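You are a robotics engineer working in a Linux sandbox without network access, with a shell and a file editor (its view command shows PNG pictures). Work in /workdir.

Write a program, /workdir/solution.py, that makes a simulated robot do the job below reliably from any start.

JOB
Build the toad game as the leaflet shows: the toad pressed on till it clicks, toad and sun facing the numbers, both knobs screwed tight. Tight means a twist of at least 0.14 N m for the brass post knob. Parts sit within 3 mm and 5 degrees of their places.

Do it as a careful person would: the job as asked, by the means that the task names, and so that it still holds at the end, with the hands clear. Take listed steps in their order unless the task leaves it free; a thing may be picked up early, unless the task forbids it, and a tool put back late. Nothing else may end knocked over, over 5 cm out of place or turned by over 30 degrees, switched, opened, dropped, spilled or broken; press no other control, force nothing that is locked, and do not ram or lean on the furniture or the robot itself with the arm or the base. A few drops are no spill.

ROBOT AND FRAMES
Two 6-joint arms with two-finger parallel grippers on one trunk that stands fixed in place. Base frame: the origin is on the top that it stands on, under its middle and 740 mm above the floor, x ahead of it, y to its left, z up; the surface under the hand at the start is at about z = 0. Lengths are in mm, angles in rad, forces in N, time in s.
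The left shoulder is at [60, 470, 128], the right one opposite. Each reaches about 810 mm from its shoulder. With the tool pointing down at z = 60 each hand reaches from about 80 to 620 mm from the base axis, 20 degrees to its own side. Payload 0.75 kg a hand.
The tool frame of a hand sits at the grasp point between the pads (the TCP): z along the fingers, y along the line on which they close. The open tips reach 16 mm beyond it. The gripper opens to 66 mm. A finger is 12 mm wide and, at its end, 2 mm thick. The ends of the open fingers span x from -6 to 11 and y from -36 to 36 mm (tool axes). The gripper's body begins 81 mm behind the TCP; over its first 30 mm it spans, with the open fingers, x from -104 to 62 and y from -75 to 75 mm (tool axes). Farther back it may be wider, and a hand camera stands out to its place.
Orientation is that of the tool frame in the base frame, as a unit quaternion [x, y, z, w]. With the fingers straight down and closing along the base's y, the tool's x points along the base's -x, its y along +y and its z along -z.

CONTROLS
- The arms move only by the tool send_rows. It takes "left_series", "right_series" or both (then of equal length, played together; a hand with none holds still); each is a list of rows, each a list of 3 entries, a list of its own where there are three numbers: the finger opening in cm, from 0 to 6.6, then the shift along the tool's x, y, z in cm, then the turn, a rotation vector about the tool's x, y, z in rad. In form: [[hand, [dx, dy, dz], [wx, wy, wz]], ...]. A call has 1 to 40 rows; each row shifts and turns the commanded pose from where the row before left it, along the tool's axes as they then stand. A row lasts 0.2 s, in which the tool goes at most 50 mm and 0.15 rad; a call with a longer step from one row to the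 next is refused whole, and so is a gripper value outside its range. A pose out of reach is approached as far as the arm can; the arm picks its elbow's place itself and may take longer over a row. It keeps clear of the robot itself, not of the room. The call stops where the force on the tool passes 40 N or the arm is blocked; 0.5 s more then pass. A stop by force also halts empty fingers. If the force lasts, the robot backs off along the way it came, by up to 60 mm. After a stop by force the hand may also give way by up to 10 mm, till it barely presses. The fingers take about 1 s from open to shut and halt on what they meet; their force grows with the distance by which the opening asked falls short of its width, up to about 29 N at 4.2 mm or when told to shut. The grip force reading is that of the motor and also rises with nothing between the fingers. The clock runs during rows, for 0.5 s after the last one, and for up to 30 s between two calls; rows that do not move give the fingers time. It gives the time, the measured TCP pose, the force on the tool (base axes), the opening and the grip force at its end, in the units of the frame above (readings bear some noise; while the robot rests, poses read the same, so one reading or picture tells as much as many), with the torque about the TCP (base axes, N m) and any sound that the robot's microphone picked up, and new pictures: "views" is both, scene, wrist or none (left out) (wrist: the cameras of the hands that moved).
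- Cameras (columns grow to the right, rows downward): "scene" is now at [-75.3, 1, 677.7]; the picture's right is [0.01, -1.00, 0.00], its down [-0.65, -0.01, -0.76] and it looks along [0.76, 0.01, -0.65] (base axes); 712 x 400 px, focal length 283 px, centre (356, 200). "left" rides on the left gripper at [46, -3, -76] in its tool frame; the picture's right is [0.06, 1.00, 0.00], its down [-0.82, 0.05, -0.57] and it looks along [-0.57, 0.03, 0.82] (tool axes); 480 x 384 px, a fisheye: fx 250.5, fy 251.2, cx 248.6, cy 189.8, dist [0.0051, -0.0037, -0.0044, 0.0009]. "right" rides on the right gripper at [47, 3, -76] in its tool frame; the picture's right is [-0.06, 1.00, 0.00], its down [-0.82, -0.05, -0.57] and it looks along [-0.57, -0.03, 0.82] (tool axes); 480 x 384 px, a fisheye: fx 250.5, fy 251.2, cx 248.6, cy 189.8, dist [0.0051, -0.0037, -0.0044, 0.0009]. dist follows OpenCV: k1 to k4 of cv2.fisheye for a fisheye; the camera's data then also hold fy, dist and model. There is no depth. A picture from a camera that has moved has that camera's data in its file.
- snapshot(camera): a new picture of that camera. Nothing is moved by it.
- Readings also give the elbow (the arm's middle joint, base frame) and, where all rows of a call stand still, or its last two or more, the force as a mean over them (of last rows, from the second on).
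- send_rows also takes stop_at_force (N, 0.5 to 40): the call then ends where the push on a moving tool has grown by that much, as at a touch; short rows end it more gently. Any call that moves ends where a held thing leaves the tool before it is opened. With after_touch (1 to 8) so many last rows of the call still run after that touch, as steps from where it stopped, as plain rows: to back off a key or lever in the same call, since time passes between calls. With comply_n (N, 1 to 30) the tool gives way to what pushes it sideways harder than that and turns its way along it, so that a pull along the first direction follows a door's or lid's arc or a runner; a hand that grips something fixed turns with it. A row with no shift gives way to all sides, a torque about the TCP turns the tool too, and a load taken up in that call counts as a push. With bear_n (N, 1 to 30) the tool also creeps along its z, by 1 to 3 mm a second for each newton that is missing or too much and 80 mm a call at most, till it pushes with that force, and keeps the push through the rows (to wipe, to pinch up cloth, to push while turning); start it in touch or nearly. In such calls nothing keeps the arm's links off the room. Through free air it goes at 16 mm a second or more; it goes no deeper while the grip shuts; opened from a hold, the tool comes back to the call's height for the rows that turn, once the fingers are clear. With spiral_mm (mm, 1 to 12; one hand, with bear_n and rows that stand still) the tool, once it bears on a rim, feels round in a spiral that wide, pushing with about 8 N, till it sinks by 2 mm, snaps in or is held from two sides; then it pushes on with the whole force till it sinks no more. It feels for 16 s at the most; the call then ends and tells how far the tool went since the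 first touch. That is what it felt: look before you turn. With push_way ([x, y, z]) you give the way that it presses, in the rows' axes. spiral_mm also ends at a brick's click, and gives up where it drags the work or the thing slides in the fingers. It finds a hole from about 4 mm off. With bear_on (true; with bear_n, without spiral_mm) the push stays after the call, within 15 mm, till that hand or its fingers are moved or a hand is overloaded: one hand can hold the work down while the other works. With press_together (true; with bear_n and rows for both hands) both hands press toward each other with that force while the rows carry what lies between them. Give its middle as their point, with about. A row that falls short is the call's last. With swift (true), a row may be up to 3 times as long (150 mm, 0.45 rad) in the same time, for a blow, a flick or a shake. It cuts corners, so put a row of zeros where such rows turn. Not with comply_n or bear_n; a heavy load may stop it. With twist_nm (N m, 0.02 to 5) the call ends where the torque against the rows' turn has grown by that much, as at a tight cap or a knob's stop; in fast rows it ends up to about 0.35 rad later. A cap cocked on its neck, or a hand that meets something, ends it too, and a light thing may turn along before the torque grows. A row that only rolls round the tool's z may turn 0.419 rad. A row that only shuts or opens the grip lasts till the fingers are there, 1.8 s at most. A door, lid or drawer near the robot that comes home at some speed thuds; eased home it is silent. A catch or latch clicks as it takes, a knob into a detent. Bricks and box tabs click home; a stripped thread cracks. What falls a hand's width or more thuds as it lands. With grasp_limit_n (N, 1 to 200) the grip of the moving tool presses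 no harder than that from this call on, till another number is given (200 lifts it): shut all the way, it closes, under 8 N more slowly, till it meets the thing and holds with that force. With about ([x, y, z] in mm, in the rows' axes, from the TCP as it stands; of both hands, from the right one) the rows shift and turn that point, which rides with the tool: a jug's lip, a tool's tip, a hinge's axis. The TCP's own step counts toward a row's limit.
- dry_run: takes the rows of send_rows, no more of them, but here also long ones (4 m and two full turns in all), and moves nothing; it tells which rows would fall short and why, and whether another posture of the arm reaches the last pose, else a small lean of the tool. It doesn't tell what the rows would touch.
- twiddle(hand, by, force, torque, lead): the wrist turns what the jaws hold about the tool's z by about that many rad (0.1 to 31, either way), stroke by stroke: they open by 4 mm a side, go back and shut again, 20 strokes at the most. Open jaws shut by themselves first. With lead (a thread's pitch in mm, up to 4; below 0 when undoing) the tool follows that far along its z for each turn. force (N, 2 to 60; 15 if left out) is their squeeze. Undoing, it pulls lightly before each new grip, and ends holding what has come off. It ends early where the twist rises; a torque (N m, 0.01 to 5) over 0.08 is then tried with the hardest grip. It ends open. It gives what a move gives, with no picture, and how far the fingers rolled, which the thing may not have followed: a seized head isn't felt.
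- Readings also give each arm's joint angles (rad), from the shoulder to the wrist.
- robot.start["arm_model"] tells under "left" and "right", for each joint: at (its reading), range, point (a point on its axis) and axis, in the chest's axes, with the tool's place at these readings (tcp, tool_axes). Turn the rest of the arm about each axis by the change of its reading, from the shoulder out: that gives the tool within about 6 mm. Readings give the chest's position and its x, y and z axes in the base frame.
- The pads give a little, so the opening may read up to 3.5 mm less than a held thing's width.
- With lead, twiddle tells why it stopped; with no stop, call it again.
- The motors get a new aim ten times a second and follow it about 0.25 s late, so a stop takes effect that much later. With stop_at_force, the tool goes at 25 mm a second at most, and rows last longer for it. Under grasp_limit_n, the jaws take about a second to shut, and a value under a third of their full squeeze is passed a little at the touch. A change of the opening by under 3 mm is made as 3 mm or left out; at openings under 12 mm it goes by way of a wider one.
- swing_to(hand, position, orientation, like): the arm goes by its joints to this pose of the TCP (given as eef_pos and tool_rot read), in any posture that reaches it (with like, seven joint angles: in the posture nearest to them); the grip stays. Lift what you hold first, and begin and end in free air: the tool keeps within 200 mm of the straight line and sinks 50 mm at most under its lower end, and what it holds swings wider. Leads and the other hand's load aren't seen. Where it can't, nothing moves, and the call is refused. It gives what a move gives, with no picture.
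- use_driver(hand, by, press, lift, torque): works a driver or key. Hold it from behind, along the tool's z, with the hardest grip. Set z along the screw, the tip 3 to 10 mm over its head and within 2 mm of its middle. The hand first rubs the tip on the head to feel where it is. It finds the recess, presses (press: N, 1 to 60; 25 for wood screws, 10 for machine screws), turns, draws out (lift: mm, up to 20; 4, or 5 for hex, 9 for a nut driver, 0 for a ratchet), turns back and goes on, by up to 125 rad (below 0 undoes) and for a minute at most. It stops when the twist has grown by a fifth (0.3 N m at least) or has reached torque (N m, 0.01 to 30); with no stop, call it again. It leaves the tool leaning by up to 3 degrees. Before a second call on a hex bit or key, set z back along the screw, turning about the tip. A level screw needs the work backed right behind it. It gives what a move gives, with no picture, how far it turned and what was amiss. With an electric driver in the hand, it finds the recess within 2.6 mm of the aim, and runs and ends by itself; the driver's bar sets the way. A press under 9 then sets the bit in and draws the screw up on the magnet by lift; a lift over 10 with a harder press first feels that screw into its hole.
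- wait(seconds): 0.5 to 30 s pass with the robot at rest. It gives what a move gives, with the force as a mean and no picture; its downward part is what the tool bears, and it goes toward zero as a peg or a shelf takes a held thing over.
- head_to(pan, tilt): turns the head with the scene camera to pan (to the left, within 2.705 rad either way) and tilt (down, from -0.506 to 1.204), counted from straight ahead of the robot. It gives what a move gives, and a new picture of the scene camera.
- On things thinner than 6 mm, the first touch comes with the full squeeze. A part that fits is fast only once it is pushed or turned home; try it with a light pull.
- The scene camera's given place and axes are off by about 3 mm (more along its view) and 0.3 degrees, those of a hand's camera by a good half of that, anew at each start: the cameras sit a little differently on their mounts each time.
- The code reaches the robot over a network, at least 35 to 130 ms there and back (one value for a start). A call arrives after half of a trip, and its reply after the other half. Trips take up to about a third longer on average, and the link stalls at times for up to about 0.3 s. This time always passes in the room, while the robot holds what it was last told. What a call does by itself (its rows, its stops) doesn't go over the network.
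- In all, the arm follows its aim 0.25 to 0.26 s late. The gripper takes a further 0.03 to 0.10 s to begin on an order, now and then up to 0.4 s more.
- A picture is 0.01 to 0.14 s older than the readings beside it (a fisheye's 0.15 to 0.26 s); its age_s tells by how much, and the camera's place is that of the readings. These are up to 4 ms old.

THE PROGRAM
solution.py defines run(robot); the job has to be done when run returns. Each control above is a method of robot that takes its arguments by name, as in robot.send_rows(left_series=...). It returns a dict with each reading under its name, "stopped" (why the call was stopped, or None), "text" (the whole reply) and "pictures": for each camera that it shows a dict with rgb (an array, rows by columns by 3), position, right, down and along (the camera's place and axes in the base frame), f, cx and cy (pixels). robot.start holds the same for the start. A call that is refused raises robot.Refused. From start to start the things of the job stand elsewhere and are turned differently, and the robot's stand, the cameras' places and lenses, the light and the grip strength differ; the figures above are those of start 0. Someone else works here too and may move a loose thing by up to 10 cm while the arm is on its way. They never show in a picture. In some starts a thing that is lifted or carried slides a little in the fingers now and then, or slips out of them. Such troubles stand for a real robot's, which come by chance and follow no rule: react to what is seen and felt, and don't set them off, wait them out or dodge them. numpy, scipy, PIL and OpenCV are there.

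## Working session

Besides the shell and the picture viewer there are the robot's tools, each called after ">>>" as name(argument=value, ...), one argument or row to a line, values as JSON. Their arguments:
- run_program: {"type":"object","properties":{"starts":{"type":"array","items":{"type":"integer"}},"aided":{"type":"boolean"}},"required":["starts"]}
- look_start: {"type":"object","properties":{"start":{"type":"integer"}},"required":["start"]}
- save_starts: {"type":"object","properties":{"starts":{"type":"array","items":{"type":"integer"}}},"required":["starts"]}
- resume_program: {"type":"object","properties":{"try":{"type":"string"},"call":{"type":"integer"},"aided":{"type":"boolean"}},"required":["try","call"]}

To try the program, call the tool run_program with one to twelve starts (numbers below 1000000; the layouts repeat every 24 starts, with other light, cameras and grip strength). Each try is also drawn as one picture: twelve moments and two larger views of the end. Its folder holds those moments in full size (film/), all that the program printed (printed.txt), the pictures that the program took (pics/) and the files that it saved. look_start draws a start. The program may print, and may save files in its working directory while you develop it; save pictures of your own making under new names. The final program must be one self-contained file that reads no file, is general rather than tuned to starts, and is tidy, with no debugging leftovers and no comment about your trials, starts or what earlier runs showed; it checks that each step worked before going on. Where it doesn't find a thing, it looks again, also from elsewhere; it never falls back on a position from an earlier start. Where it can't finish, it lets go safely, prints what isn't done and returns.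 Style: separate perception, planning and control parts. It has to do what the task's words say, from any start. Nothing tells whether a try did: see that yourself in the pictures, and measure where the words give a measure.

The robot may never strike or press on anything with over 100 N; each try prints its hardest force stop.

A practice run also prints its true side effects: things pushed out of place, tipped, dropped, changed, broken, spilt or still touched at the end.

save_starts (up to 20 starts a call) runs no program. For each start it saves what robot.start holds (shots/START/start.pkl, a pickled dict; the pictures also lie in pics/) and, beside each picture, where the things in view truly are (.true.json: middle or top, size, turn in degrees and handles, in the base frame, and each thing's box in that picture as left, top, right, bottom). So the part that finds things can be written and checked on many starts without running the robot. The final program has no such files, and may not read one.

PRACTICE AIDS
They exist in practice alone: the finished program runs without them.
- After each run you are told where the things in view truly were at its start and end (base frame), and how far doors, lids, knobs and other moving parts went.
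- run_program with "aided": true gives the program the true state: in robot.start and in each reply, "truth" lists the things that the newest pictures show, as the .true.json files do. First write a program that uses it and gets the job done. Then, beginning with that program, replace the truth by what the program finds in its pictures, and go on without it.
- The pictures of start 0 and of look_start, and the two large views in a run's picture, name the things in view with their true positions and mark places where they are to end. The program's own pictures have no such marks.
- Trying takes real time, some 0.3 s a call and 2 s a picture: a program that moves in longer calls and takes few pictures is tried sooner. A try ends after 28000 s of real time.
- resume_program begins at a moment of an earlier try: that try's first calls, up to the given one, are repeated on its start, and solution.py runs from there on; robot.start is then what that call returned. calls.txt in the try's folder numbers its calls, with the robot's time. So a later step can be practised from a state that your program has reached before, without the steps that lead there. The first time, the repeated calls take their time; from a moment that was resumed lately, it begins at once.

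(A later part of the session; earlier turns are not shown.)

```bash
cd /workdir && cat src/d_scene.py
```

```text
# How far a fit may move a thing: mm along and degrees about its own axes.
FLAT = ((30, 30, 0.02), (0.01, 0.01, 15))
SETTLED = ((2.5, 2.5, 0.02), (0.01, 0.01, 1.5))
RESTING, LEANING = (4.0, 5.0), (2.5, 2.0)
FURNITURE = ("cabinet", "board tray", "deck tray")
# The ways in which a small thing may lie on a spot.
RESTS = {
    "knob": np.eye(4), "wheel": turns(EZ, 10, 0, 170), "toad": turns(EZ, 12),
    "bridge": combos(turns(EZ, 10), [np.eye(4), shift(0, 18, 7.3) @ turn(EX, 94 * DEG)]),
}
# Where each small thing is looked for first: ranges of x and y.
HAUNTS = {"bridge": ((500, 740), (130, 520)), **dict.fromkeys(("toad", "wheel", "knob"), ((420, 720), (-550, -110)))}


class Thing:
    """A thing of the job; its link leads from what carries it: the base, another thing or a hand."""

    def __init__(self, kind, T=np.eye(4), carrier=None):
        self.kind, self.shape = kind, SHAPES[kind]
        self.link, self.carrier, self.looseness = Link(T), carrier, SETTLED

    @property
    def chain(self):
        return ([] if self.carrier is None else self.carrier.chain) + [self.link]

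    @property
    def T(self):
        return chain_pose(self.chain)

    @property
    def middle(self):
        return apply(self.T, self.shape.centre)

    @property
    def free(self):
        return {self.link: self.looseness, **({} if self.carrier is None else self.carrier.free)}

    @property
    def held(self):
        return isinstance(self.carrier, Arm)

    def put(self, T):
        self.link.set(inv(chain_pose(self.chain[:-1])) @ T)

    def pass_to(self, carrier, looseness):
        T, self.carrier, self.looseness = self.T, carrier, looseness
        self.put(T)


def grid_poses(xs, ys, step):
    return combos(slide(EX, span(*xs, step)), slide(EY, span(*ys, step)))


class Scene:
    """What is known of the things on the table."""

    def __init__(self):
        self.things = []

    def all(self, *kinds):
        return [thing for thing in self.things if thing.kind in kinds]

    def one(self, kind):
        return self.all(kind)[0]

    def balance(self, view):
        """Takes the colour of the bare table as the picture's white, if enough of it shows."""
        points = grid_poses((100, 690), (-560, 560), 16)[:, :3, 3] + 0.5 * EZ
        colours = lookup(view.picture.rgb, view.pixels(points[view.in_sight(points)])).astype(float) + 2
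        red, blue = np.log(colours[:, 0] / colours[:, 1]), np.log(colours[:, 2] / colours[:, 1])
        colours = colours[(np.abs(red - 0.11) < 0.14) & (np.abs(blue + 0.22) < 0.14) & (colours[:, 1] > 80)]
        if len(colours) >= 25:
            view.picture.white = np.median(colours / colours[:, 1:2], axis=0) * np.percentile(colours[:, 1], 60)

    @staticmethod
    def evidence(views, thing):
        """How well the views bear out a thing's pose: the shares of its edges and of its colours."""
        matches = [EdgeMatch(view, thing) for view in views]
        for match in matches:
            match.seek(2)
        shares, areas = np.transpose([view.colour_share(thing) for view in views])
        plain = thing.kind in ("bridge", "leaflet", "board tray", "deck tray")
        return support(matches), 1.0 if plain else shares @ areas / (areas.sum() + 5)

    def locate(self, thing, views, poses, looseness=FLAT, keep=4):
        """Puts a thing at the best of many poses (base frame), fitted to the views; returns the evidence for it."""
        for view in views:
            view.items += [] if thing in view.items else [thing]
        trials = []
        for T in best_poses(views, thing, poses, keep):
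            thing.put(T)
            fit([(view, thing) for view in views], {thing.link: looseness}, COARSE_FIT[1:])
            thing.link.accept(looseness)
            trials.append((self.evidence(views, thing), thing.link.home))
        evidence, T = max(trials, key=lambda trial: trial[0][0] + 0.6 * trial[0][1])
        thing.link.set(T)
        return evidence

    def ground(self, points):
        """The height of the flat surface that lies on top at each point, and the thing that it belongs to."""
        heights, owners = np.zeros(len(points)), np.full(len(points), None)
        for thing in self.all(*FURNITURE, "deck"):
            local, slab = apply(inv(thing.T), points), thing.shape.solids[0].corners
            top = thing.T[2, 3] + slab[:, 2].max()
            over = np.all(np.abs(local[:, :2]) < slab[:, :2].max(0), axis=1) & (heights < top) & (not thing.held)
            heights[over], owners[over] = top, thing
        return heights, owners

    def spots(self, xs, ys, step, without=()):
        """Points of the ground within a rectangle on which nothing known stands."""
        points = grid_poses(xs, ys, step)[:, :3, 3]
        points[:, 2] = self.ground(points)[0]
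        for thing in self.things:
            if thing not in without:
                points = points[thing.shape.depth(apply(inv(thing.T), points + 9 * EZ)) > 2]
        return points

    def search(self, thing, views, spots):
        """Looks for a small thing at many spots, in each way that it may lie; returns whether it was found."""
        if thing.kind != "bridge":
            colour = "yellow" if thing.kind == "wheel" else "brass"
            middles, hints = spots + thing.shape.centre[2] * EZ, np.zeros(len(spots))
            for view in views:
                near = cv2.dilate(view.picture.colour_map(colour), np.ones((5, 5), np.uint8))
                hints = np.maximum(hints, lookup(near, view.pixels(middles)) * view.in_sight(middles))
            spots = spots[hints > 0.4]
        if not len(spots):
            return False
        poses = combos(np.array([pose(position=spot) for spot in spots]), RESTS[thing.kind])
        edges, colours = self.locate(thing, views, poses, RESTING, keep=6)
        self.set_down(thing)
        return edges > 0.55 and colours > 0.45

    def set_down(self, thing):
        """Lets a thing rest on what lies under it: quite flat, if it nearly is."""
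        heights, owners = self.ground(thing.middle[None])
        level = tilt_of(thing.T) < 3 * DEG and abs(thing.T[2, 3] - heights[0]) < 2.5
        if level:
            thing.put(flat(*thing.T[:2, 3], yaw_of(thing.T), heights[0]))
        thing.pass_to(owners[0], SETTLED if level else LEANING)

    def find_large_things(self, view):
        """Finds the cabinet, the deck, the trays and the leaflet in a view of the whole table."""
        def find(kind, *factors):
            thing = Thing(kind)
            edges, colours = self.locate(thing, [view], combos(*factors), keep=6)
            if edges < 0.55 or colours < 0.35:
                raise Trouble(f"the {kind} was not found")
            self.things.append(thing)
            return thing

        self.things = []
        find("cabinet", grid_poses((380, 640), (-160, 160), 9), turns(EZ, 5))
        deck = find("deck", grid_poses((360, 600), (-450, -150), 8), turns(EZ, 5), shift(z=DECK_REST_Z))
        tray = find("deck tray", deck.T, grid_poses((-12, 12), (-68, -32), 4), turns(EZ, 2, -6, 6), shift(z=-DECK_REST_Z))
        deck.pass_to(tray, SETTLED)
        find("leaflet", grid_poses((130, 260), (-220, 220), 7), turns(EZ, 3, 60, 120))
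        tray = find("full board tray", grid_poses((420, 600), (180, 440), 7), turns(EZ, 4, 40, 140))
        tray.kind, tray.shape = "board tray", SHAPES["board tray"]
        boards = [Thing(kind, shift(0, y, TRAY_Z), tray) for kind, ys in RACKS.items() for y in ys]
        self.things += boards
        view.items += boards

    @staticmethod
    def orient(view, landmark, link, reach_deg):
        """Turns a link of the view's camera, which may be off by some degrees, till a landmark fits."""
        camera, start, trials = view.T, link.T, []
        pan, roll = span(-reach_deg, reach_deg, 0.6) * DEG, span(-reach_deg, reach_deg, 1.5) * DEG
        poses = combos(camera, turn(EX, pan), turn(EY, pan), turn(EZ, roll), inv(camera) @ landmark.T)
        before = chain_pose(view.chain[:view.chain.index(link)])
        for T in best_poses([view], landmark, poses, keep=4, blur=2.2):
            link.T = inv(before) @ landmark.T @ inv(T) @ before @ start
            trials.append((support(fit([(view, landmark)], {link: (15, reach_deg)}, COARSE_FIT)), link.T))
            link.T = start
        quality, link.T = max(trials, key=lambda trial: trial[0])
        return quality

    def sightings(self, views, reach=520):
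        """The pairs of a view and a thing that lies near enough before its camera."""
        pairs = []
        for view in views:
            for thing in self.things:
                local = apply(inv(view.T), thing.middle)
                near = view.picture.lens is None or norm(local) < min(reach, 9 * thing.shape.radius)
                if thing in view.items and thing.kind != "leaflet" and near and local[2] > -thing.shape.radius:
                    pairs.append((view, thing))
        return pairs

    def refine(self, views, spreads=FINE_FIT, loose=()):
        """Fits the cameras and the things in sight to the views; `loose` frees more links, or frees them more."""
        sightings, free = self.sightings(views), {}
        for owner in [*views, *(thing for _, thing in sightings)]:
            free.update(owner.free)
        matches = fit(sightings, {**free, **dict(loose)}, spreads)
        for _, thing in sightings:
            thing.link.accept(thing.looseness)
        return matches
```

```bash
cd /workdir && cat src/e_kinematics.py src/f_planner.py
```

```text
# =============================================================================
# PLANNING: kinematics, clearance and paths
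# =============================================================================
def balls_along(start, end, radius):
    count = math.ceil(norm(np.subtract(end, start)) / (1.1 * radius)) + 1
    return [(*centre, radius) for centre in np.linspace(start, end, count)]


UPPER_BALLS = np.array(balls_along((0, 0, 70), (0, 0, 260), 25) + balls_along((10, 0, 295), UPPER_ARM, 38))
FOREARM_BALLS = np.array(balls_along((0, 0, 30), (0, 0, 60), 38) + balls_along((0, 0, 90), (0, 0, 180), 25)
                         + balls_along((0, 0, 210), (0, 0, 300), 38))
BODY_BALLS = np.array(balls_along((0, 0, -170), (0, 0, -130), 38) + balls_along((3, -52, -97), (3, 52, -97), 29)
                      + [(-78, 0, -126, 34), (-48, 0, -126, 22), (50, 0, -79, 17), (32, 0, -82, 13)])
FINGER_BALLS = np.array([(x, 0.1 * (14 - z) + radius, z, radius) for z, xs, radius in (
    (14, (-4, 0.5, 5, 9.5), 1.8), (10, (-4, 1, 6, 10.5), 2.0), (5, (-3.5, 1.5, 6.5, 11), 2.5), (-1, (-3, 4.5, 12), 3.2),
    (-8, (-3, 4.5, 12), 4.0), (-16, (-5, 4, 13), 5.0), (-26, (-7, 4, 15), 6.2), (-38, (-10, 3, 16), 7.8),
    (-52, (-14, 3, 21), 9.5), (-68, (-7, 12), 11.5)) for x in xs])


def finger_balls(opening):
    return np.vstack([(FINGER_BALLS + (0, opening / 2, 0, 0)) * (1, side, 1, 1) for side in SIGNS])


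@functools.cache
def shape_balls(shape):
    """Points of a shape's skin and edges, far enough apart to be few."""
    points = np.vstack([shape.corners, shape.point, shape.skin])
    _, first = np.unique(np.round(points / max(7.0, shape.radius / 7)), axis=0, return_index=True)
    return np.c_[points[first], np.zeros(len(first))]


class Figure:
    """An arm as balls: links and body with a safety margin, fingers at an opening, and what they hold."""
    LINK_MARGIN, BODY_MARGIN = 8.0, 3.0

    def __init__(self, linkage, opening, load=None, grip=None):
        self.linkage = linkage
        hand = [BODY_BALLS + (0, 0, 0, self.BODY_MARGIN), finger_balls(opening)]
        if load is not None:
            balls = shape_balls(load)
            hand.append(np.c_[apply(grip, balls[:, :3]), balls[:, 3]])
        margin = (0, 0, 0, self.LINK_MARGIN)
        self.groups = {1: UPPER_BALLS + margin, 2: FOREARM_BALLS + margin, 6: np.vstack(hand)}
        self.radii = np.concatenate([balls[:, 3] for balls in self.groups.values()])

    def centres(self, q):
        frames = self.linkage.frames(q)
        return np.concatenate([apply(frames[k], balls[:, :3]) for k, balls in self.groups.items()], axis=-2)


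class Obstacles:
    """The table, shapes at poses as their boxes, and balls."""
    FAR = 40.0

    def __init__(self, placed, balls=None):
        self.groups = [(inv(T), shape, inv(shape.box_poses)) for shape, T in placed]
        self.balls = balls

    def gaps(self, centres, radii):
        """The free space round each ball, told up to FAR."""
        points, radii = centres.reshape(-1, 3), np.broadcast_to(radii, centres.shape[:-1]).ravel()
        gaps = np.minimum(points[:, 2] - radii, self.FAR)
        for back, shape, box_backs in self.groups:
            local = apply(back, points)
            outside = np.maximum(np.maximum(shape.low - local, local - shape.high), 0)
            near = np.flatnonzero(np.linalg.norm(outside, axis=1) - radii < gaps)
            if len(near):
                beyond = np.abs(apply(box_backs, local[near])) - shape.box_halves[:, None]
                distance = np.linalg.norm(np.maximum(beyond, 0), axis=2) + np.minimum(beyond.max(2), 0)
                gaps[near] = np.minimum(gaps[near], distance.min(0) - radii[near])
        if self.balls is not None:
            gaps = np.minimum(gaps, (cdist(points, self.balls[:, :3]) - self.balls[:, 3]).min(1) - radii)
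        return gaps.reshape(centres.shape[:-1])

    def clearance(self, figure, qs):
        """The least free space round the figure in each posture; -inf for a posture that is nan."""
        qs = np.atleast_2d(qs)
        least = np.full(len(qs), -np.inf)
        valid = np.flatnonzero(np.isfinite(qs).all(1))
        for k in range(0, len(valid), 64):
            batch = valid[k:k + 64]
            least[batch] = self.gaps(figure.centres(qs[batch]), figure.radii).min(1)
        return least


def joint_distance(a, b):
    """About how far the arm's farthest point travels between two postures."""
    return np.linalg.norm((a - b) * JOINT_WEIGHT, axis=-1)


def joint_line(a, b, spacing=10.0):
    return np.linspace(a, b, math.ceil(joint_distance(a, b) / spacing) + 2)


def plan_path(figure, obstacles, start, goal, margin=16.0, rounds=400):
    """Postures from start to goal between which straight joint moves are free; None if none are found.

    The margin fades in from what the two ends have themselves.
    """
    at_start, at_goal = np.minimum(obstacles.clearance(figure, np.array([start, goal])) - 1.0, margin)

    def free(a, b):
        line = joint_line(a, b)
        needed = np.minimum(margin, np.minimum(at_start + 0.12 * joint_distance(line, start), at_goal + 0.12 * joint_distance(line, goal)))
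        return all(np.all(obstacles.clearance(figure, line[k::step]) >= needed[k::step]) for k, step in ((2, 4), (0, 4), (1, 2)))

    def raised(q):
        postures = figure.linkage.joints(np.array([moved(figure.linkage.tool(q), h * EZ) for h in (40, 80, 130)]))
        return [p for p in (*postures, q - (0, 0.12, 0, 0, 0, 0), q - (0, 0.3, 0, 0, 0, 0)) if np.isfinite(p).all()]

    if free(start, goal):
        return [start, goal]
    random = np.random.default_rng(0)
    trees = [[[start]], [[goal]]]
    seeds = [q for pair in itertools.zip_longest(raised(start), raised(goal)) for q in pair if q is not None]
    for k in range(rounds):
        spread = np.array([0.3, 0.25, 0.3, 0.4, 0.3, 0.5]) * (1 + k / 100)
        sample = start + random.random() * (goal - start) + spread * random.normal(size=6) - (0, 0.25, 0, 0, 0, 0)
        sample = seeds[k] if k < len(seeds) else np.clip(sample, JOINT_LOW, JOINT_HIGH)
        if obstacles.clearance(figure, sample)[0] < min(margin, max(at_start, at_goal)):
            continue
        branches = []
        for tree in trees:
            nearest = sorted(tree, key=lambda branch: joint_distance(branch[-1], sample))[:2]
            branches.append(next((branch + [sample] for branch in nearest if free(branch[-1], sample)), None))
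            tree += [branches[-1]] if branches[-1] else []
        if all(branches):
            path, k = branches[0] + branches[1][-2::-1], 0
            while k < len(path) - 2:
                if free(path[k], path[k + 2]):
                    del path[k + 1]
                else:
                    k += 1
            return path
    return None
def edge_information(view, item):
    """What a view would tell of an item's pose: 6 x 6, for shifts and for turns times its radius."""
    index, extent = view.edges(item)
    shape = item.shape
    sight = shape.point[index] - apply(inv(item.T), view.T[:3, 3])
    across = unit(np.cross(shape.direction[index], sight))
    rows = np.c_[across, np.cross(shape.point[index] - shape.centre, across) / shape.radius]
    rows *= view.picture.focal[0] / np.linalg.norm(sight, axis=1)[:, None]
    return rows.T @ (rows * extent[:, None]) / 10


PAD = np.array([3.0, 0.0, 8.0])
POST_OPENING, POST_RISE = 44.0, 55.0


def pinches(places, yaws_deg, tilts_deg):
    """Tool poses that pinch from above at places: the line of closing is y turned by a yaw, and the hand leans about it."""
    return combos(places, turn(EZ, np.multiply(yaws_deg, DEG)), turn(EY, math.pi + np.multiply(tilts_deg, DEG)), shift(*-PAD))


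def glide(A, B, swing=None, spacing=12.0):
    """Upright poses from A to B; the yaw changes by `swing`, or else the short way."""
    swing = wrap(yaw_of(B) - yaw_of(A)) if swing is None else swing
    count = math.ceil(max(norm(B[:2, 3] - A[:2, 3]), 170 * abs(swing)) / spacing) + 1
    poses = turn(EZ, yaw_of(A) + np.linspace(0, swing, count))
    poses[:, :2, 3] = np.linspace(A[:2, 3], B[:2, 3], count)
    return poses


def leading(flags):
    """How many of the flags along the last axis are true before the first false one."""
    return np.cumprod(flags, axis=-1).sum(-1)


class Planner:
    """Chooses postures, paths and grasps for the arms among the things of the scene."""
    GAZE = 17 * DEG

    def __init__(self, scene, arms):
        self.scene, self.arms = scene, arms

    def other(self, arm):
        return self.arms[arm is self.arms[0]]

    def obstacles(self, arm=None, without=()):
        """What stands on the table; with an arm, also the other arm and its load."""
        placed = [(thing.shape, thing.T) for thing in self.scene.things if not thing.held and thing not in without]
        if arm is None:
            return Obstacles(placed)
        other = self.other(arm)
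        figure = other.figure(without)
        return Obstacles(placed, np.c_[figure.centres(other.posture), figure.radii])

    def path(self, arm, goal):
        figure, obstacles = arm.figure(), self.obstacles(arm)
        return plan_path(figure, obstacles, arm.posture, goal) if obstacles.clearance(figure, goal)[0] > -2 else None

    def gazes(self, arm, target, distances, lowest_deg):
        """Postures, clear of everything, in which the hand's camera has a point in the open part of its picture."""
        cameras = combos(pose(position=target), turns(EZ, 24), turns(EY, 13, 90 + lowest_deg, 180), turns(EZ, 30),
                         slide(-EZ, distances), turn(EX, -self.GAZE))
        postures = arm.linkage.joints(cameras @ inv(arm.mount.T))
        postures = postures[np.isfinite(postures).all(1) & (np.abs(postures[:, 3]) < 1.5)]
        postures = postures[np.random.default_rng(0).permutation(len(postures))[:500]]
        return postures[self.obstacles(arm).clearance(arm.figure(), postures) > 22]

    def viewpoint(self, arm, things, distances, lowest_deg, unlike=(), known=0.0, tries=30):
        """The posture from which the arm's camera tells most of some things, with a bonus for differing from others."""
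        postures = self.gazes(arm, np.mean([thing.middle for thing in things], axis=0), distances, lowest_deg)
        if not len(postures):
            return None
        costs = joint_distance(postures, arm.posture) / 500
        if len(unlike):
            costs = -np.min([np.linalg.norm(postures - q, axis=1) for q in unlike], axis=0) * 3
        order = np.argsort(costs[:4 * tries])[:tries]
        items = self.scene.things + self.other(arm).items()

        def gain(posture):
            view = View(arm.picture, [Link(arm.linkage.tool(posture)), arm.mount], items, arm.blind())
            return np.mean([np.linalg.slogdet(np.eye(6) + known + edge_information(view, thing))[1] for thing in things]) / 2

        return postures[max(order, key=lambda k: gain(postures[k]) - costs[k])]

    def outlook(self, arm, points):
        """The posture from which the arm's camera sees most of many points of the ground."""
        postures = self.gazes(arm, points.mean(0), (210, 260, 310), 50)[:24]
        items = self.scene.things + self.other(arm).items()

        def seen(posture):
            view = View(arm.picture, [Link(arm.linkage.tool(posture)), arm.mount], items, arm.blind())
            return np.mean(view.shows_well(points)) - joint_distance(posture, arm.posture) / 8000

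        return max(postures, key=seen, default=None)

    def crowding(self, poses):
        """For poses of the cabinet: how far it would push into the trays, and three times that for other things."""
        worst = np.zeros(len(poses))
        for thing in self.scene.things:
            if thing.kind != "cabinet" and thing.carrier is None:
                tray = thing.kind in FURNITURE
                points = apply(thing.T, shape_balls(thing.shape)[:, :3] if thing.kind in RESTS else thing.shape.point[::3])
                points = points[(points[:, 2] < STUD_Z) & (np.abs(points[:, 1] - poses[0, 1, 3]) < 300)]
                if len(points):
                    inside = np.min(SHAPES["cabinet"].high[:2] - np.abs(apply(inv(poses), points)[..., :2]), axis=2).max(1)
                    worst += np.maximum(inside + 2, 0) if tray else 3 * np.maximum(inside + 8, 0)
        return worst

    def cabinet_tracks(self, goal):
        """Tracks along which the cabinet can slide to a goal: to a spot with room, round there, and on; the best first."""
        start, tracks = self.scene.one("cabinet").T, []
        short = wrap(yaw_of(goal) - yaw_of(start))
        spots = [start, goal, *grid_poses((0, 120), (-45, 45), 15) @ goal]
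        for swing in (short, short - math.copysign(2 * math.pi, short))[:1 + (abs(short) > 140 * DEG)]:
            options = []
            for spot in spots:
                first, last = (flat(*spot[:2, 3], yaw_of(T)) for T in (start, goal))
                track = np.vstack([glide(start, first), glide(first, last, swing)[1:], glide(last, goal)[1:]])
                options.append((self.crowding(track[::2]).max() + 0.25 * len(track) + 0.03 * spot[0, 3], track))
            tracks.append(min(options, key=lambda option: option[0])[1])
        return tracks

    def post_grips(self, track):
        """Grips on two posts, one for each arm, with which the cabinet can go farthest along a track; and how far."""
        cabinet, choices = self.scene.one("cabinet"), []
        grips = pinches([shift(*post, POST_Z - 20) for post in POSTS], (0, 90, 180, 270), (0, 20, -20))
        others, everything = self.obstacles(without=[cabinet]), self.obstacles()
        for arm in self.arms:
            figure, tools = Figure(arm.linkage, POST_OPENING), track[None] @ grips[:, None]
            postures, above = (arm.linkage.joints(moved(tools, height * EZ)) for height in (0, POST_RISE))
            steady = np.abs(np.diff(postures, axis=1, prepend=postures[:, :1])).max(2) < 0.35
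            steady[:, 0] &= np.minimum(everything.clearance(figure, postures[:, 0]), everything.clearance(figure, above[:, 0])) > 3
            counts = leading(steady & np.isfinite(above).all(2))
            counts = [leading(others.clearance(figure, q[:count]) > 6) for q, count in zip(postures, counts)]
            choices.append([(count, grip, figure.centres(q[:count]), figure.radii) for count, grip, q in zip(counts, grips, postures) if count > 1])
        best, most = (0, None), 0
        pairs = sorted(itertools.product(*choices), key=lambda pair: -min(pair[0][0], pair[1][0]))
        for (count_a, grip_a, balls_a, radii), (count_b, grip_b, balls_b, _) in pairs:
            lean = 0.5 * (grip_a[2, 2] + grip_b[2, 2] + 2) / (1 - math.cos(20 * DEG))
            if min(count_a, count_b) - lean > most and norm(grip_a[:2, 3] - grip_b[:2, 3]) > 100:
                count = leading([np.min(cdist(a, b) - radii - radii[:, None]) > 12 for a, b in zip(balls_a, balls_b)])
                if count - lean > most:
                    best, most = (count, (grip_a, grip_b)), count - lean
        return best
```

```bash
cd /workdir && cat src/g_station.py src/h_job.py
```

```text
# =============================================================================
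# CONTROL: the arms and cameras
# =============================================================================
class Arm:
    """One arm: its readings, what is believed of its true pose, and what it holds.

    The true pose follows from the read joint angles, their constant errors, and a drift that holds
    near the posture in which it was last seen. Postures are true joint angles.
    """
    SAG = 1e-3 * np.array([0, 19, 8, 0, 1, 0])
    FRICTION = 1e-3 * np.array([3.0, 13, 9, 4.2, 4.5, 3.5])
    DRIFT_MM, DRIFT_DEG, DRIFT_REACH = 2.0, 0.5, 350.0

    def __init__(self, side, start):
        self.side = side
        self.linkage = Linkage(np.add(start["chest position"], start["arm_model"][side]["point"][1]))
        self.errors = [Link(np.eye(4)) for _ in JOINT_AXES]
        self.picture, self.commanded, self.adrift = Picture(start["pictures"][side]), self.reported(start), True
        self.nominal_mount = inv(self.commanded) @ self.picture.reported
        self.mount, self.drift = Link(self.nominal_mount), Link(np.eye(4))
        self.lags = np.array([self.SAG + self.FRICTION, self.SAG - self.FRICTION])
        self.read, self.anchor = np.zeros(6), (np.zeros(6), np.eye(4))
        self.asked, self.load, self._blinds = OPEN, None, {}
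        self.note(start)

    def reported(self, reply):
        return pose(Rotation.from_quat(reply[self.side + "_tool_rot"]).as_matrix(), reply[self.side + "_eef_pos"])

    def note(self, reply):
        self.opening, self.force = reply[self.side + "_grip_width"], np.array(reply[self.side + "_force"])
        self.note_pose(self.reported(reply))

    def note_pose(self, T):
        read = self.linkage.joints(T, limited=False)
        if joint_distance(read, self.read) < 0.15:
            return
        if self.drift.covariance.any():
            self.anchor = (self.posture, self.drift.T)
        self.read = read
        self.drift = Link(self.drift_at(self.posture))
        joints = [Link(length @ turn(axis, angle)) for length, axis, angle in zip(self.linkage.lengths, JOINT_AXES, self.linkage.signs * read)]
        self.chain = [*itertools.chain(*zip(joints, self.errors)), Link(shift(z=HAND)), self.drift]

    @property
    def offsets(self):
        return self.linkage.signs * [rotvec(link.T) @ axis for link, axis in zip(self.errors, JOINT_AXES)]

    @property
    def posture(self):
        return self.read + self.offsets

    @property
    def T(self):
        return chain_pose(self.chain)

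    def _kept(self, posture):
        return math.exp(-(joint_distance(posture, self.anchor[0]) / self.DRIFT_REACH) ** 2)

    def drift_at(self, posture):
        if self.drift.covariance.any():
            self.anchor = (self.posture, self.drift.T)
        return blend(np.eye(4), self.anchor[1], self._kept(posture))

    @property
    def free(self):
        doubt = math.sqrt(1 - 0.85 * self._kept(self.posture) ** 2) if not self.drift.covariance.any() else 1.0
        return {self.drift: (self.DRIFT_MM * doubt, self.DRIFT_DEG * doubt)}

    def posture_for(self, T):
        """The posture that brings the tool truly to a pose."""
        rough = self.linkage.joints(T, limited=False)
        return self.linkage.joints(T @ inv(self.drift_at(rough)), limited=False)

    def figure(self, without=()):
        opening = max(self.opening, self.asked)
        if self.load is None or self.load in without:
            return Figure(self.linkage, opening)
        return Figure(self.linkage, opening, self.load.shape, self.load.link.T)

    def items(self):
        hand = hand_shape(2 * round(self.opening / 2))
        return [Item(UPPER_ARM_SHAPE, self.chain[:4]), Item(FOREARM_SHAPE, self.chain[:6]), Item(hand, self.chain)]

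    def blind(self):
        """Where the fingers stand in the picture of the hand's camera."""
        key = round(self.opening)
        if key not in self._blinds:
            fingers = Item(Shape(finger_solids(key), 8.0), [])
            depth = View(self.picture, [self.mount], [fingers]).depth_map(step=2)
            self._blinds[key] = cv2.dilate(np.isfinite(depth).astype(np.uint8), np.ones((9, 9), np.uint8))
        return self._blinds[key]

    def commands(self, postures):
        """The poses to command so that the joints, which lag by their friction, pass through these postures."""
        lag = self.read - self.linkage.joints(self.commanded, limited=False)
        rest, self.ways, course = self.read, np.zeros(6), []
        for goal in postures - self.offsets:
            moving = np.abs(goal - rest) * JOINT_WEIGHT > 0.15
            self.ways = np.where(moving, np.sign(goal - rest), self.ways)
            lag = np.where(moving, np.where(goal > rest, self.lags[1], self.lags[0]), lag)
            rest = np.where(moving, goal, rest)
            course.append(rest - lag)
        return self.linkage.tool(np.array(course))

    def learn(self, goal):
        """Corrects the joints' lags by how far a free move has missed its goal."""
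        miss = np.clip(self.posture - goal, -0.012, 0.012)
        self.lags += 0.5 * miss * np.array([self.ways < 0, self.ways > 0])


def eased(effort):
    """The shares of a move that are done after each row, for a move that would take so many rows at full pace."""
    count = max(1, math.floor(effort))
    while True:
        k = np.arange(count)
        speeds = np.minimum(1, np.minimum(k + 1, count - k) / 3)
        if speeds.sum() >= effort:
            return np.cumsum(speeds) / speeds.sum()
        count += 1


class Station:
    """The robot: it plays motions and takes views."""
    MM_PER_RAD, CALM_S = 290.0, 0.4

    def __init__(self, robot, scene):
        self.robot, self.scene = robot, scene
        self.arms = [Arm(side, robot.start) for side in ("left", "right")]
        self.head, self.whites, self.swaying = Link(np.eye(4)), {}, False

    def note(self, reply):
        self.reply, self.swaying = reply, True
        for arm in self.arms:
            arm.note(reply)
        return reply

    def look(self, arm=None):
        """A view through a hand's camera, or through the scene camera."""
        camera = "scene" if arm is None else arm.side
        if self.swaying:
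            time.sleep(self.CALM_S)
            self.swaying = False
        picture = Picture(self.robot.snapshot(camera=camera)["pictures"][camera])
        others = [item for other in self.arms if other is not arm for item in other.items()]
        if arm is None:
            view = View(picture, [Link(picture.reported), Link(self.head.T)], self.scene.things + others)
            view.free = {view.chain[1]: (1.0, 0.1)}
        else:
            arm.note_pose(picture.reported @ inv(arm.nominal_mount))
            view = View(picture, arm.chain + [arm.mount], self.scene.things + others, arm.blind(), arm.free)
        picture.white = self.whites.get(camera, picture.white)
        self.scene.balance(view)
        self.whites[camera] = picture.white
        return view

    def turn_head(self, pan, tilt):
        self.note(self.robot.head_to(pan=pan, tilt=tilt))

    def play(self, courses, **options):
        """Commands the arms through poses, one a row; returns why they stopped short, if they did."""
        series = {}
        for arm, course in courses.items():
            steps = [step_between(A, B) for A, B in zip([arm.commanded, *course], course)]
            series[arm] = np.array(steps)
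        excess = np.max([np.maximum(np.linalg.norm(steps[:, :3], axis=1) / 49, np.linalg.norm(steps[:, 3:], axis=1) / 0.147)
                         for steps in series.values()], axis=0)
        for arm, course in courses.items():
            poses = [blend(A, B, share) for A, B, parts in zip([arm.commanded, *course], course, np.floor(excess).astype(int) + 1)
                     for share in np.arange(parts + 1)[1:] / parts]
            series[arm] = [step_between(A, B) for A, B in zip([arm.commanded, *poses], poses)]
        for first in range(0, len(poses), 40):
            rows = {arm.side + "_series": [[arm.asked / 10, (step[:3] / 10).tolist(), step[3:].tolist()] for step in steps[first:first + 40]]
                    for arm, steps in series.items()}
            reply = self.note(self.robot.send_rows(**rows, **options))
            if reply["stopped"]:
                for arm in courses:
                    arm.commanded, arm.adrift = arm.reported(reply), True
                return reply["stopped"]
        for arm, course in courses.items():
            arm.commanded = course[-1]
        return None

    def recentre(self, arm):
        """Makes the commanded pose known again; the hand has to be in free air."""
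        goal = arm.read - arm.SAG
        T = arm.linkage.tool(goal)
        self.note(self.robot.swing_to(hand=arm.side, position=T[:3, 3].tolist(), like=np.insert(goal, 2, 0).tolist(),
                                      orientation=Rotation.from_matrix(T[:3, :3]).as_quat().tolist()))
        arm.commanded, arm.adrift = T, False

    def follow(self, paths, pace=32.0, free=True, **options):
        """Moves the arms along closely spaced postures, at a pace in mm a row; returns why they stopped short."""
        efforts = []
        for arm, path in paths.items():
            tools = arm.linkage.tool(path)
            angles = Rotation.from_matrix((inv(tools[:-1]) @ tools[1:])[:, :3, :3]).magnitude()
            efforts += [np.linalg.norm(np.diff(tools[:, :3, 3], axis=0), axis=1), angles * self.MM_PER_RAD]
        marks = np.r_[0, np.cumsum(np.max(efforts, axis=0) + 1e-6)] / pace
        times = eased(marks[-1]) * marks[-1]
        courses = {arm: arm.commands(np.array([np.interp(times, marks, joint) for joint in path.T]).T) for arm, path in paths.items()}
        stopped = self.play(courses, **options)
        for arm, path in paths.items() if free and not stopped else ():
            arm.learn(path[-1])
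        return stopped

    def line(self, arm, T):
        """Postures along which the tool goes straight from where it is to a pose."""
        distance, angle = gap_between(arm.T, T)
        start, goal = arm.linkage.tool(arm.posture), arm.linkage.tool(arm.posture_for(T))
        shares = np.linspace(0, 1, 2 + int(max(distance, angle * self.MM_PER_RAD) / 5))
        return arm.linkage.joints(np.array([blend(start, goal, share) for share in shares]), limited=False)

    def settle(self, arm, T, point=PAD, tolerance=0.5, tries=4):
        """Brings the tool straight to a pose, and corrects till a point of it is there; returns by how much it misses."""
        for attempt in range(tries + 1):
            miss = max(norm(apply(arm.T, point) - apply(T, point)), 60 * gap_between(arm.T, T)[1])
            if miss < tolerance or attempt == tries:
                return miss
            if self.follow({arm: self.line(arm, T)}, pace=16.0):
                raise Trouble(f"the {arm.side} hand met something")

    def set_fingers(self, arms, opening):
        for arm in arms:
            arm.asked = opening
        self.play({arm: [arm.commanded] for arm in arms})
# =============================================================================
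# CONTROL: skills
# =============================================================================
class Skills:
    """Moves that join planning, motion and looking."""
    HEAD_TILT = 0.93

    def __init__(self, robot):
        self.scene = Scene()
        self.station = Station(robot, self.scene)
        self.arms = self.station.arms
        self.planner = Planner(self.scene, self.arms)

    def travel(self, arm, goal, make_room=True):
        """Takes an arm to a posture by a free path; the other arm is parked if it is in the way."""
        if arm.adrift:
            self.station.recentre(arm)
        path = self.planner.path(arm, goal)
        if path is None and make_room:
            self.park(self.planner.other(arm))
            path = self.planner.path(arm, goal)
        if path is None:
            raise Trouble(f"the {arm.side} arm finds no free path")
        if self.station.follow({arm: np.vstack([joint_line(a, b) for a, b in zip(path, path[1:])])}):
            raise Trouble(f"the {arm.side} arm was stopped on its way")

    def park(self, arm):
        rest = shift(300, arm.linkage.shoulder[1], 240) @ turn(EY, math.pi)
        self.travel(arm, arm.linkage.joints(rest), make_room=False)

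    def calibrate(self, overview):
        """Finds the errors of the joint readings and of the cameras' places from views of the large things."""
        views, cabinet = [overview], self.scene.one("cabinet")
        loose = {thing.link: FLAT for thing in self.scene.all(*FURNITURE)}
        loose[overview.chain[1]] = (4.0, 0.4)
        for arm, tray in zip(self.arms, self.scene.all("board tray") + self.scene.all("deck")):
            loose.update({link: (1e-3, 3 * axis + 1e-4) for link, axis in zip(arm.errors, JOINT_AXES)})
            loose[arm.mount] = (1.8, 0.2)
            visited = []
            for landmark in (cabinet, cabinet, cabinet, tray, tray):
                visited.append(self.planner.viewpoint(arm, [landmark], (250, 300), 48, unlike=visited, tries=12))
                self.travel(arm, visited[-1])
                view = self.station.look(arm)
                view.free = {arm.drift: (arm.DRIFT_MM, arm.DRIFT_DEG)}
                arm.drift.set(np.eye(4))
                if self.scene.orient(view, landmark, arm.drift, 9 if len(visited) < 4 else 5) > 0.6:
                    views.append(view)
                    if landmark is cabinet:
                        self.scene.locate(cabinet, views[1:], combos(cabinet.T, turns(EZ, 180)), SETTLED, keep=2)
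                    self.scene.refine(views, COARSE_FIT[2:], loose)
        self.station.head.set(overview.chain[1].T)
        return views

    def seek(self, things, area, views=()):
        """Looks over an area, from more and more places, till the small things are found; returns those that are not."""
        views, missing = list(views), list(things)
        self.scene.things = [thing for thing in self.scene.things if thing not in things]
        unseen = self.scene.spots(*area, 20)
        for attempt in range(5):
            for view in views:
                view.items = [item for item in view.items if item not in missing]
                unseen = unseen[~view.shows_well(unseen)]
            for thing in list(missing) if attempt else ():
                if self.scene.search(thing, views, self.scene.spots(*area, 5)):
                    self.scene.things.append(thing)
                    missing.remove(thing)
                for view in views if thing in missing else ():
                    view.items = [item for item in view.items if item is not thing]
            if not missing or attempt == 4:
                return missing
            unseen = unseen if len(unseen) > 5 else self.scene.spots(*area, 20)
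            arm = self.arms[int(unseen[:, 1].mean() < 0)]
            self.travel(arm, self.planner.outlook(arm, unseen))
            views.append(self.station.look(arm))
            self.scene.refine(views[-1:], COARSE_FIT)

    def survey(self):
        self.station.turn_head(0.0, self.HEAD_TILT)
        view = self.station.look()
        self.scene.find_large_things(view)
        views = self.calibrate(view)
        for kinds in (("toad", "wheel", "knob", "knob"), ("bridge", "bridge")):
            area = HAUNTS[kinds[0]]
            near = [view for view in views if view.shows_well(self.scene.spots(*area, 20)).mean() > 0.2]
            self.seek([Thing(kind) for kind in kinds], area, near)

    def find_cabinet(self):
        """Finds the cabinet and the trays again near where they are thought to be."""
        view, cabinet = self.station.look(), self.scene.one("cabinet")
        edges, _ = self.scene.locate(cabinet, [view], combos(cabinet.T, grid_poses((-30, 30), (-30, 30), 6), turns(EZ, 3, -15, 15)))
        if edges < 0.6:
            edges, _ = self.scene.locate(cabinet, [view], combos(cabinet.T, grid_poses((-130, 130), (-130, 130), 8), turns(EZ, 4, -70, 70)))
        if edges < 0.5:
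            raise Trouble("the cabinet was lost from sight")
        self.scene.refine([view], COARSE_FIT, {tray.link: FLAT for tray in self.scene.all(*FURNITURE)})

    def drag(self, track, grips):
        """Slides the cabinet along a track by two of its posts."""
        station, cabinet = self.station, self.scene.one("cabinet")
        hands = list(zip(self.arms, grips))
        station.set_fingers(self.arms, POST_OPENING)
        for arm, grip in hands:
            self.travel(arm, arm.posture_for(moved(cabinet.T @ grip, POST_RISE * EZ)))
        views = [station.look(arm) for arm in self.arms]
        self.scene.refine(views, COARSE_FIT)
        if self.scene.evidence(views, cabinet)[0] < 0.55:
            return
        for rise in (POST_RISE / 2 + 8, 0):
            if station.follow({arm: np.linspace(arm.posture, arm.posture_for(moved(cabinet.T @ grip, rise * EZ)), 8) for arm, grip in hands}, 12):
                raise Trouble("a hand met the cabinet")
        station.set_fingers(self.arms, 0)
        if all(17 < arm.opening < 30 for arm in self.arms):
            holds = [inv(track[0]) @ arm.linkage.tool(arm.posture) for arm in self.arms]
            station.follow({arm: arm.linkage.joints(track @ hold, limited=False) for arm, hold in zip(self.arms, holds)}, 16, free=False)
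            ends = [arm.linkage.tool(arm.posture) @ inv(hold) for arm, hold in zip(self.arms, holds)]
            middle = blend(*ends, 0.5)
            cabinet.put(flat(*middle[:2, 3], yaw_of(middle)))
        station.set_fingers(self.arms, POST_OPENING)
        station.follow({arm: np.linspace(arm.posture, arm.posture_for(moved(arm.T, POST_RISE * EZ)), 8) for arm in self.arms}, 16)

    def place_cabinet(self, goal):
        """Slides the cabinet to where the arms can reach all its places."""
        for _ in range(7):
            distance, angle = gap_between(self.scene.one("cabinet").T, goal)
            if distance < 9 and angle < 4 * DEG:
                return
            options = [(track, *self.planner.post_grips(track)) for track in self.planner.cabinet_tracks(goal)]
            track, count, grips = min(options, key=lambda option: len(option[0]) - option[1] + 1000 * (option[1] < 2))
            if count < 2:
                raise Trouble("no two posts of the cabinet are within reach")
            self.drag(track[:count], grips)
            self.find_cabinet()
        raise Trouble("the cabinet did not come to its place")


def run(robot):
    Skills(robot).survey()
```

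```bash
cd /workdir && cat tools/hook.py tools/mv.py tools/build.py tools/t16.py tools/x_drag.py
```

```text
# ---- development hooks
import pickle,time,sys,io,os,glob,json,traceback
np.set_printoptions(suppress=True,precision=2,linewidth=200)
G=globals(); DEV=dict(robot=None,calls=0,t=0.0,t0=time.time(),n=0,truth={},log=None)
def log(*a):
    if DEV['log'] is None: DEV['log']=open('log.txt','a') if DEV['robot'] is not None else sys.stdout
    print('[%d %.0f %.0f]'%(DEV['calls'],DEV['t'],time.time()-DEV['t0']),*a,file=DEV['log'],flush=True)
class Pk(pickle.Pickler):
    def persistent_id(s,o):
        if isinstance(o,type) and G.get(o.__name__) is o and o.__module__==Scene.__module__: return ('g',o.__name__)
        if isinstance(o,Shape):
            for k,v in SHAPES.items():
                if v is o: return ('s',k)
            if o is UPPER_ARM_SHAPE: return ('g','UPPER_ARM_SHAPE')
            if o is FOREARM_SHAPE: return ('g','FOREARM_SHAPE')
            if len(o.solids)==9: return ('h',int(round(2*np.abs(o.solids[0].corners[:,1]).min())))
        if isinstance(o,Proxy): return ('r',)
class Upk(pickle.Unpickler):
    def persistent_load(s,p):
        return G[p[1]] if p[0]=='g' else SHAPES[p[1]] if p[0]=='s' else hand_shape(p[1]) if p[0]=='h' else DEV['robot']
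def _pic_get(s): d=dict(s.__dict__); d['_maps']={}; d.pop('tone'); return d
def _pic_set(s,d): s.__dict__.update(d); s.tone=cv2.GaussianBlur(np.sqrt(s.rgb.astype(np.float32)/255+0.02),(0,0),0.6)
Picture.__getstate__=_pic_get; Picture.__setstate__=_pic_set
def _view_get(s): d=dict(s.__dict__); d['blind']=(np.packbits(s.blind>0),s.blind.shape); return d
def _view_set(s,d): s.__dict__.update(d); s.blind=np.unpackbits(d['blind'][0])[:np.prod(d['blind'][1])].reshape(d['blind'][1])
View.__getstate__=_view_get; View.__setstate__=_view_set
def _arm_get(s): d=dict(s.__dict__); d['_blinds']={}; return d
Arm.__getstate__=_arm_get
def _st_get(s): d=dict(s.__dict__); d['reply']={k:v for k,v in d.get('reply',{}).items() if k!='pictures'}; return d
Station.__getstate__=_st_get
def dump(name,o):
    with open(name+'.pkl','wb') as f: Pk(f).dump(o)
def load(name):
    with open(name if name.endswith('.pkl') else name+'.pkl','rb') as f: return Upk(f).load()
KN={'toad game cabinet':'cabinet','cream sun board':'sun board','red side board':'side board','pale divider':'divider','green deck':'deck','yellow paddle wheel':'wheel','chrome bridge':'bridge','brass toad':'toad','brass post knob':'knob','toad game leaflet':'leaflet'}
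class Proxy:
    def __init__(s,r): s._r=r; s.start=r.start; s.Refused=r.Refused; DEV['robot']=s; s.last=r.start
    def __getattr__(s,name):
        f=getattr(s._r,name)
        def call(**k):
            DEV['calls']+=1
            r=f(**k); s.last=r
            if 't' in r: DEV['t']=r['t']
            if r.get('truth'): DEV['truth']=r['truth']
            if r.get('stopped') or name in('twiddle',) or any(w in r.get('text','').lower() for w in('sound','click','thud','crack')): log('REPLY',name,r.get('stopped'),'|',[l for l in r['text'].split('\n') if not l.startswith(('left_','right_','chest','head','t:'))])
            return r
        return call
def draw(view,s=2,gamma=0.75,roi=None,items=None,col=(0,255,255),blind=False):
    im=(255*(view.picture.rgb[:,:,::-1]/255.)**gamma).astype(np.uint8)
    if blind: im[view.blind>0,2]+=40
    im=cv2.resize(im,None,fx=s,fy=s,interpolation=cv2.INTER_CUBIC)
    for it in items if items is not None else [i for i in view.items if isinstance(i,Thing)]:
        idx,_=view.edges(it); u=np.round((view.pixels(apply(it.T,it.shape.point[idx]))+0.5)*s-0.5).astype(int)
        u=u[(u[:,0]>=0)&(u[:,1]>=0)&(u[:,0]<im.shape[1]-1)&(u[:,1]<im.shape[0]-1)]
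        for dx in range(1+(s>3)):
            for dy in range(1+(s>3)): im[u[:,1]+dy,u[:,0]+dx]=col
    if roi is not None:
        x,y,w,h=[int(v) for v in roi]; o=np.zeros((h*s,w*s,3),np.uint8); x=max(x,0);y=max(y,0); c=im[y*s:(y+h)*s,x*s:(x+w)*s]; o[:c.shape[0],:c.shape[1]]=c; im=o
    return im
def montage(ims,cols,f='/workdir/view/a.png',labels=None):
    h=max(i.shape[0] for i in ims); w=max(i.shape[1] for i in ims); rows=(len(ims)+cols-1)//cols
    M=np.zeros((rows*h,cols*w,3),np.uint8)
    for k,i in enumerate(ims):
        M[k//cols*h:k//cols*h+i.shape[0],k%cols*w:k%cols*w+i.shape[1]]=i
        if labels: cv2.putText(M,str(labels[k]),(k%cols*w+4,k//cols*h+14),cv2.FONT_HERSHEY_SIMPLEX,0.5,(0,255,0),1)
    cv2.imwrite(f,M)
def P(T): return '(%.1f %.1f %.1f | %.1f %.1f %.1f)'%(*T[:3,3],*Rotation.from_matrix(T[:3,:3]).as_euler('xyz',degrees=True))
def S(step): return '(%.2f %.2f %.2f | %.2f %.2f %.2f)'%(*step[:3],*(step[3:]/DEG))
def wrap_method(cls,name,after=None,before=None):
    f=cls.__dict__[name]; static=isinstance(f,staticmethod); f=f.__func__ if static else f
    def g(*a,**k):
        if before: before(*a,**k)
        r=f(*a,**k)
        if after: after(r,*a,**k)
        return r
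    setattr(cls,name,staticmethod(g) if static else g)
def true_of(thing):
    c=[t for t in DEV['truth'].get('things',[]) if KN.get(t['name'],'tray') in thing.kind] if isinstance(DEV['truth'],dict) else [t for t in DEV['truth'] if KN.get(t['name'],'tray') in thing.kind]
    return min(c,key=lambda t:norm(np.subtract(t['centre'],thing.middle))) if c else None
import glob
for _f in sorted(glob.glob('/workdir/src/*.py'))+['/workdir/tools/hook.py']: exec(compile(open(_f).read(),_f,'exec'))
def tool_of(st,h): return pose(Rotation.from_quat(st[h+'_tool_rot']).as_matrix(),st[h+'_eef_pos'])
def onplane(pic,T,px,axis,val):
    r=pic.rays(px)@T[:3,:3].T; t=(val-T[axis,3])/r[...,axis]; return T[:3,3]+t[...,None]*r
def gridded(pic,s=2,roi=None,gamma=0.5,step=20):
    x0,y0,w,h=roi or (0,0,pic.width,pic.height)
    im=(255*(pic.rgb[y0:y0+h,x0:x0+w,::-1]/255.)**gamma).astype(np.uint8); im=cv2.resize(im,None,fx=s,fy=s,interpolation=cv2.INTER_CUBIC)
    for x in range(-(-x0//step)*step,x0+w,step):
        cv2.putText(im,str(x),(int((x-x0+.5)*s)-10,10),0,0.33,(0,255,255),1)
        for y in range(-(-y0//step)*step,y0+h,step): cv2.circle(im,(int((x-x0+.5)*s),int((y-y0+.5)*s)),1,(0,0,255),-1)
    for y in range(-(-y0//step)*step,y0+h,step): cv2.putText(im,str(y),(0,int((y-y0+.5)*s)+4),0,0.33,(0,255,255),1)
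    return im
def rectify(v,T,a,b,axes='xz',at=0.0,s=4,gamma=.7,step=10):
    A,B=np.meshgrid(np.arange(a[0],a[1],1/s),np.arange(b[1],b[0],-1/s)); Q=np.full(A.shape+(3,),float(at)); Q[...,'xyz'.index(axes[0])]=A; Q[...,'xyz'.index(axes[1])]=B
    im=cv2.remap(v.picture.rgb[:,:,::-1].copy(),v.pixels(apply(T,Q)).astype(np.float32),None,cv2.INTER_CUBIC); im=(255*(im/255.)**gamma).astype(np.uint8)
    for x in range(int(np.ceil(a[0]/step))*step,a[1],step):
        for y in range(int(np.ceil(b[0]/step))*step,b[1],step): cv2.circle(im,(int((x-a[0])*s),int((b[1]-y)*s)),2 if x%(5*step)==0 and y%(5*step)==0 else 1,(255,0,0) if x==0 or y==0 else (0,255,0),-1)
    return im
def zoom(v,thing,size=110,s=3,gamma=.75,lines=True,items=None):
    u=v.pixels(thing.middle if hasattr(thing,'middle') else thing)
    return draw(v,s,gamma,(u[0]-size/2,u[1]-size/2,size,size),(items or [thing]) if lines else [])
def truth_poses(things):
    out=[]
    for t in things:
        k=KN.get(t['name']) or ('board tray' if t['centre'][1]>0 else 'deck tray'); sh=SHAPES[k]; c=t['centre']
        T=flat(c[0],c[1],t['yaw']*DEG,t['foot_top_z'][0])@shift(-sh.centre[0],-sh.centre[1])
        out.append((k,T,t['tilt']))
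    return out
def layout(s):
    th={}
    for n in (s%24,s%24+24):
      for f in glob.glob(f'/workdir/shots/{n}/pics/000_*.true.json'):
        for t in json.load(open(f))['things']:
            if not any(k[0]==t['name'] and norm(np.subtract(k[1],t['centre']))<4 for k in th): th[(t['name'],tuple(t['centre']))]=t
    out=truth_poses(th.values()); ks=[o[0] for o in out]; get=lambda k:[o[1] for o in out if o[0]==k][0]
    if 'board tray' not in ks: out.append(('board tray',get('sun board')@shift(0,-122,-5),0))
    if 'deck tray' not in ks: out.append(('deck tray',get('deck')@shift(0,-50,-23),0))
    if 'leaflet' not in ks: out.append(('leaflet',flat(200,0,90*DEG),0))
    return out
class Fake:
    Refused=Exception
    def __init__(s,n): s.start=pickle.load(open(f'/workdir/shots/{n}/start.pkl','rb'))
    def snapshot(s,camera): return s.start
def bundle(pairs,free,build,Pm,names,spreads,sd=2.0):
    from scipy.spatial import cKDTree
    col={l:6*k for k,l in enumerate(free)}; n=6*len(free); N=n+len(names); P0=dict(Pm)
    stiff=np.concatenate([np.r_[np.broadcast_to(mm,3),np.broadcast_to(dg,3)*DEG] for mm,dg in free.values()])**-2.0
    for sp in spreads:
        sh=build(Pm); Dp=[]
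        for k in names:
            Q=dict(Pm); Q[k]+=0.01; s2=build(Q); d,j=cKDTree(s2.point).query(sh.point); dd=(s2.point[j]-sh.point)/0.01; dd[d>0.05]=0; Dp.append(dd)
        Dp=np.array(Dp); H=np.diag(np.r_[stiff,np.full(len(names),sd**-2)]); g=np.r_[stiff*np.concatenate([step_between(l.T,l.home) for l in free]),[(P0[k]-Pm[k])/sd**2 for k in names]]; ee=[]
        for v,it,tag in pairs:
            if tag: it.shape=sh
        for v,it,tag in pairs:
            m=EdgeMatch(v,it)
            if not len(m.points): continue
            m.seek(math.ceil(2.5*sp)); miss,share,local=m.residuals(sp); cam=v.T
            pull=np.einsum('ni,nij->nj',m.normal,v.picture.slopes(local))@cam[:3,:3].T
            Jm=np.zeros((len(miss),N)); link_slopes(it.chain,1,apply(cam,local),pull,col,Jm); link_slopes(v.chain,-1,apply(cam,local),pull,col,Jm)
            if tag: Jm[:,n:]=np.einsum('knj,nj->nk',Dp[:,m.index],pull@it.T[:3,:3]); ee.append(support([m]))
            W=Jm.T*(share*m.extent/(10*sp**2)); H+=W@Jm; g+=W@miss
        C=np.linalg.inv(H); st=C@g
        for l,k in col.items(): l.T=l.T@step_pose(st[k:k+6])
        for k,d in zip(names,st[n:]): Pm[k]+=float(d)
    sh=build(Pm)
    for v,it,tag in pairs:
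        if tag: it.shape=sh
    print('support %.2f'%np.mean(ee),' '.join('%s=%.2f(%.2f)'%(k,Pm[k],s) for k,s in zip(names,np.sqrt(np.diag(C)[n:]))))
import sys,glob
src='\n\n'.join(open(f).read().strip('\n')+'\n' for f in sorted(glob.glob('/workdir/src/*.py')))
if len(sys.argv)>1:
    src+='\n\n'+open('/workdir/tools/hook.py').read()+'\n\n'+open('/workdir/tools/%s.py'%sys.argv[1]).read()
open('/workdir/solution.py','w').write(src); compile(src,'solution.py','exec'); print(src.count('\n'),'lines')
exec(open('/workdir/tools/mv.py').read())
def world(s):
    J=Skills(Fake(s))
    for k,T,tilt in layout(s):
        J.scene.things.append(Thing(k,T))
    for t in J.scene.things:
        if t.kind not in FURNITURE+('leaflet',):
            o=[u for u in J.scene.all('board tray','deck tray') if np.all(np.abs(apply(inv(u.T),t.middle)[:2])<(127,147))]
            if o: t.pass_to(o[0],SETTLED)
    return J
if __name__=='__main__':
  for s in range(24):
    t0=time.time(); J=world(s); cab=J.scene.one('cabinet'); y=np.mean([t.T[1,3] for t in J.scene.all('board tray','deck tray')]); G_=flat(430,y,90*DEG); out=[]
    while J.planner.crowding(G_[None])[0]>12 and G_[0,3]<470: G_[0,3]+=5
    for i in range(5):
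        d,a=gap_between(cab.T,G_)
        if d<9 and a<4*DEG: break
        track,count,grips=min([(tr,*J.planner.post_grips(tr)) for tr in J.planner.cabinet_tracks(G_)],key=lambda o:len(o[0])-o[1]+1000*(o[1]<2))
        out.append('%d/%d c%.0f'%(count,len(track),J.planner.crowding(track).max()))
        if count<2: break
        cab.put(track[count-1])
    print(s,P(G_),out,round(time.time()-t0,1))
wrap_method(Scene,'locate',lambda r,s,th,*a,**k:log('locate',th.kind,np.round(r,2),P(th.T)))
wrap_method(Planner,'post_grips',lambda r,s,tr:log('grips',len(tr),r[0],r[1] and [P(g) for g in r[1]],'crowd',s.crowding(tr).max()))
wrap_method(Station,'set_fingers',lambda r,s,arms,o:log('fingers',o,[(a.opening,a.force) for a in arms]))
wrap_method(Station,'follow',lambda r,s,paths,*a,**k:[log('follow',arm.side,r,S(step_between(arm.linkage.tool(p[-1]),arm.linkage.tool(arm.posture))),arm.force) for arm,p in paths.items() if len(paths)>1])
def run(robot):
    robot=Proxy(robot); J=Skills(robot); J.survey(); dump('c%d'%DEV['calls'],J)
    for t in J.scene.things: log(t.kind,P(t.T),t.carrier and t.carrier.kind)
    y=np.mean([t.T[1,3] for t in J.scene.all('board tray','deck tray')]); G_=flat(430,y,90*DEG)
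    while J.planner.crowding(G_[None])[0]>12 and G_[0,3]<470: G_[0,3]+=5
    log('goal',P(G_)); J.place_cabinet(G_); log('done',P(J.scene.one('cabinet').T)); dump('c%d'%DEV['calls'],J)
```

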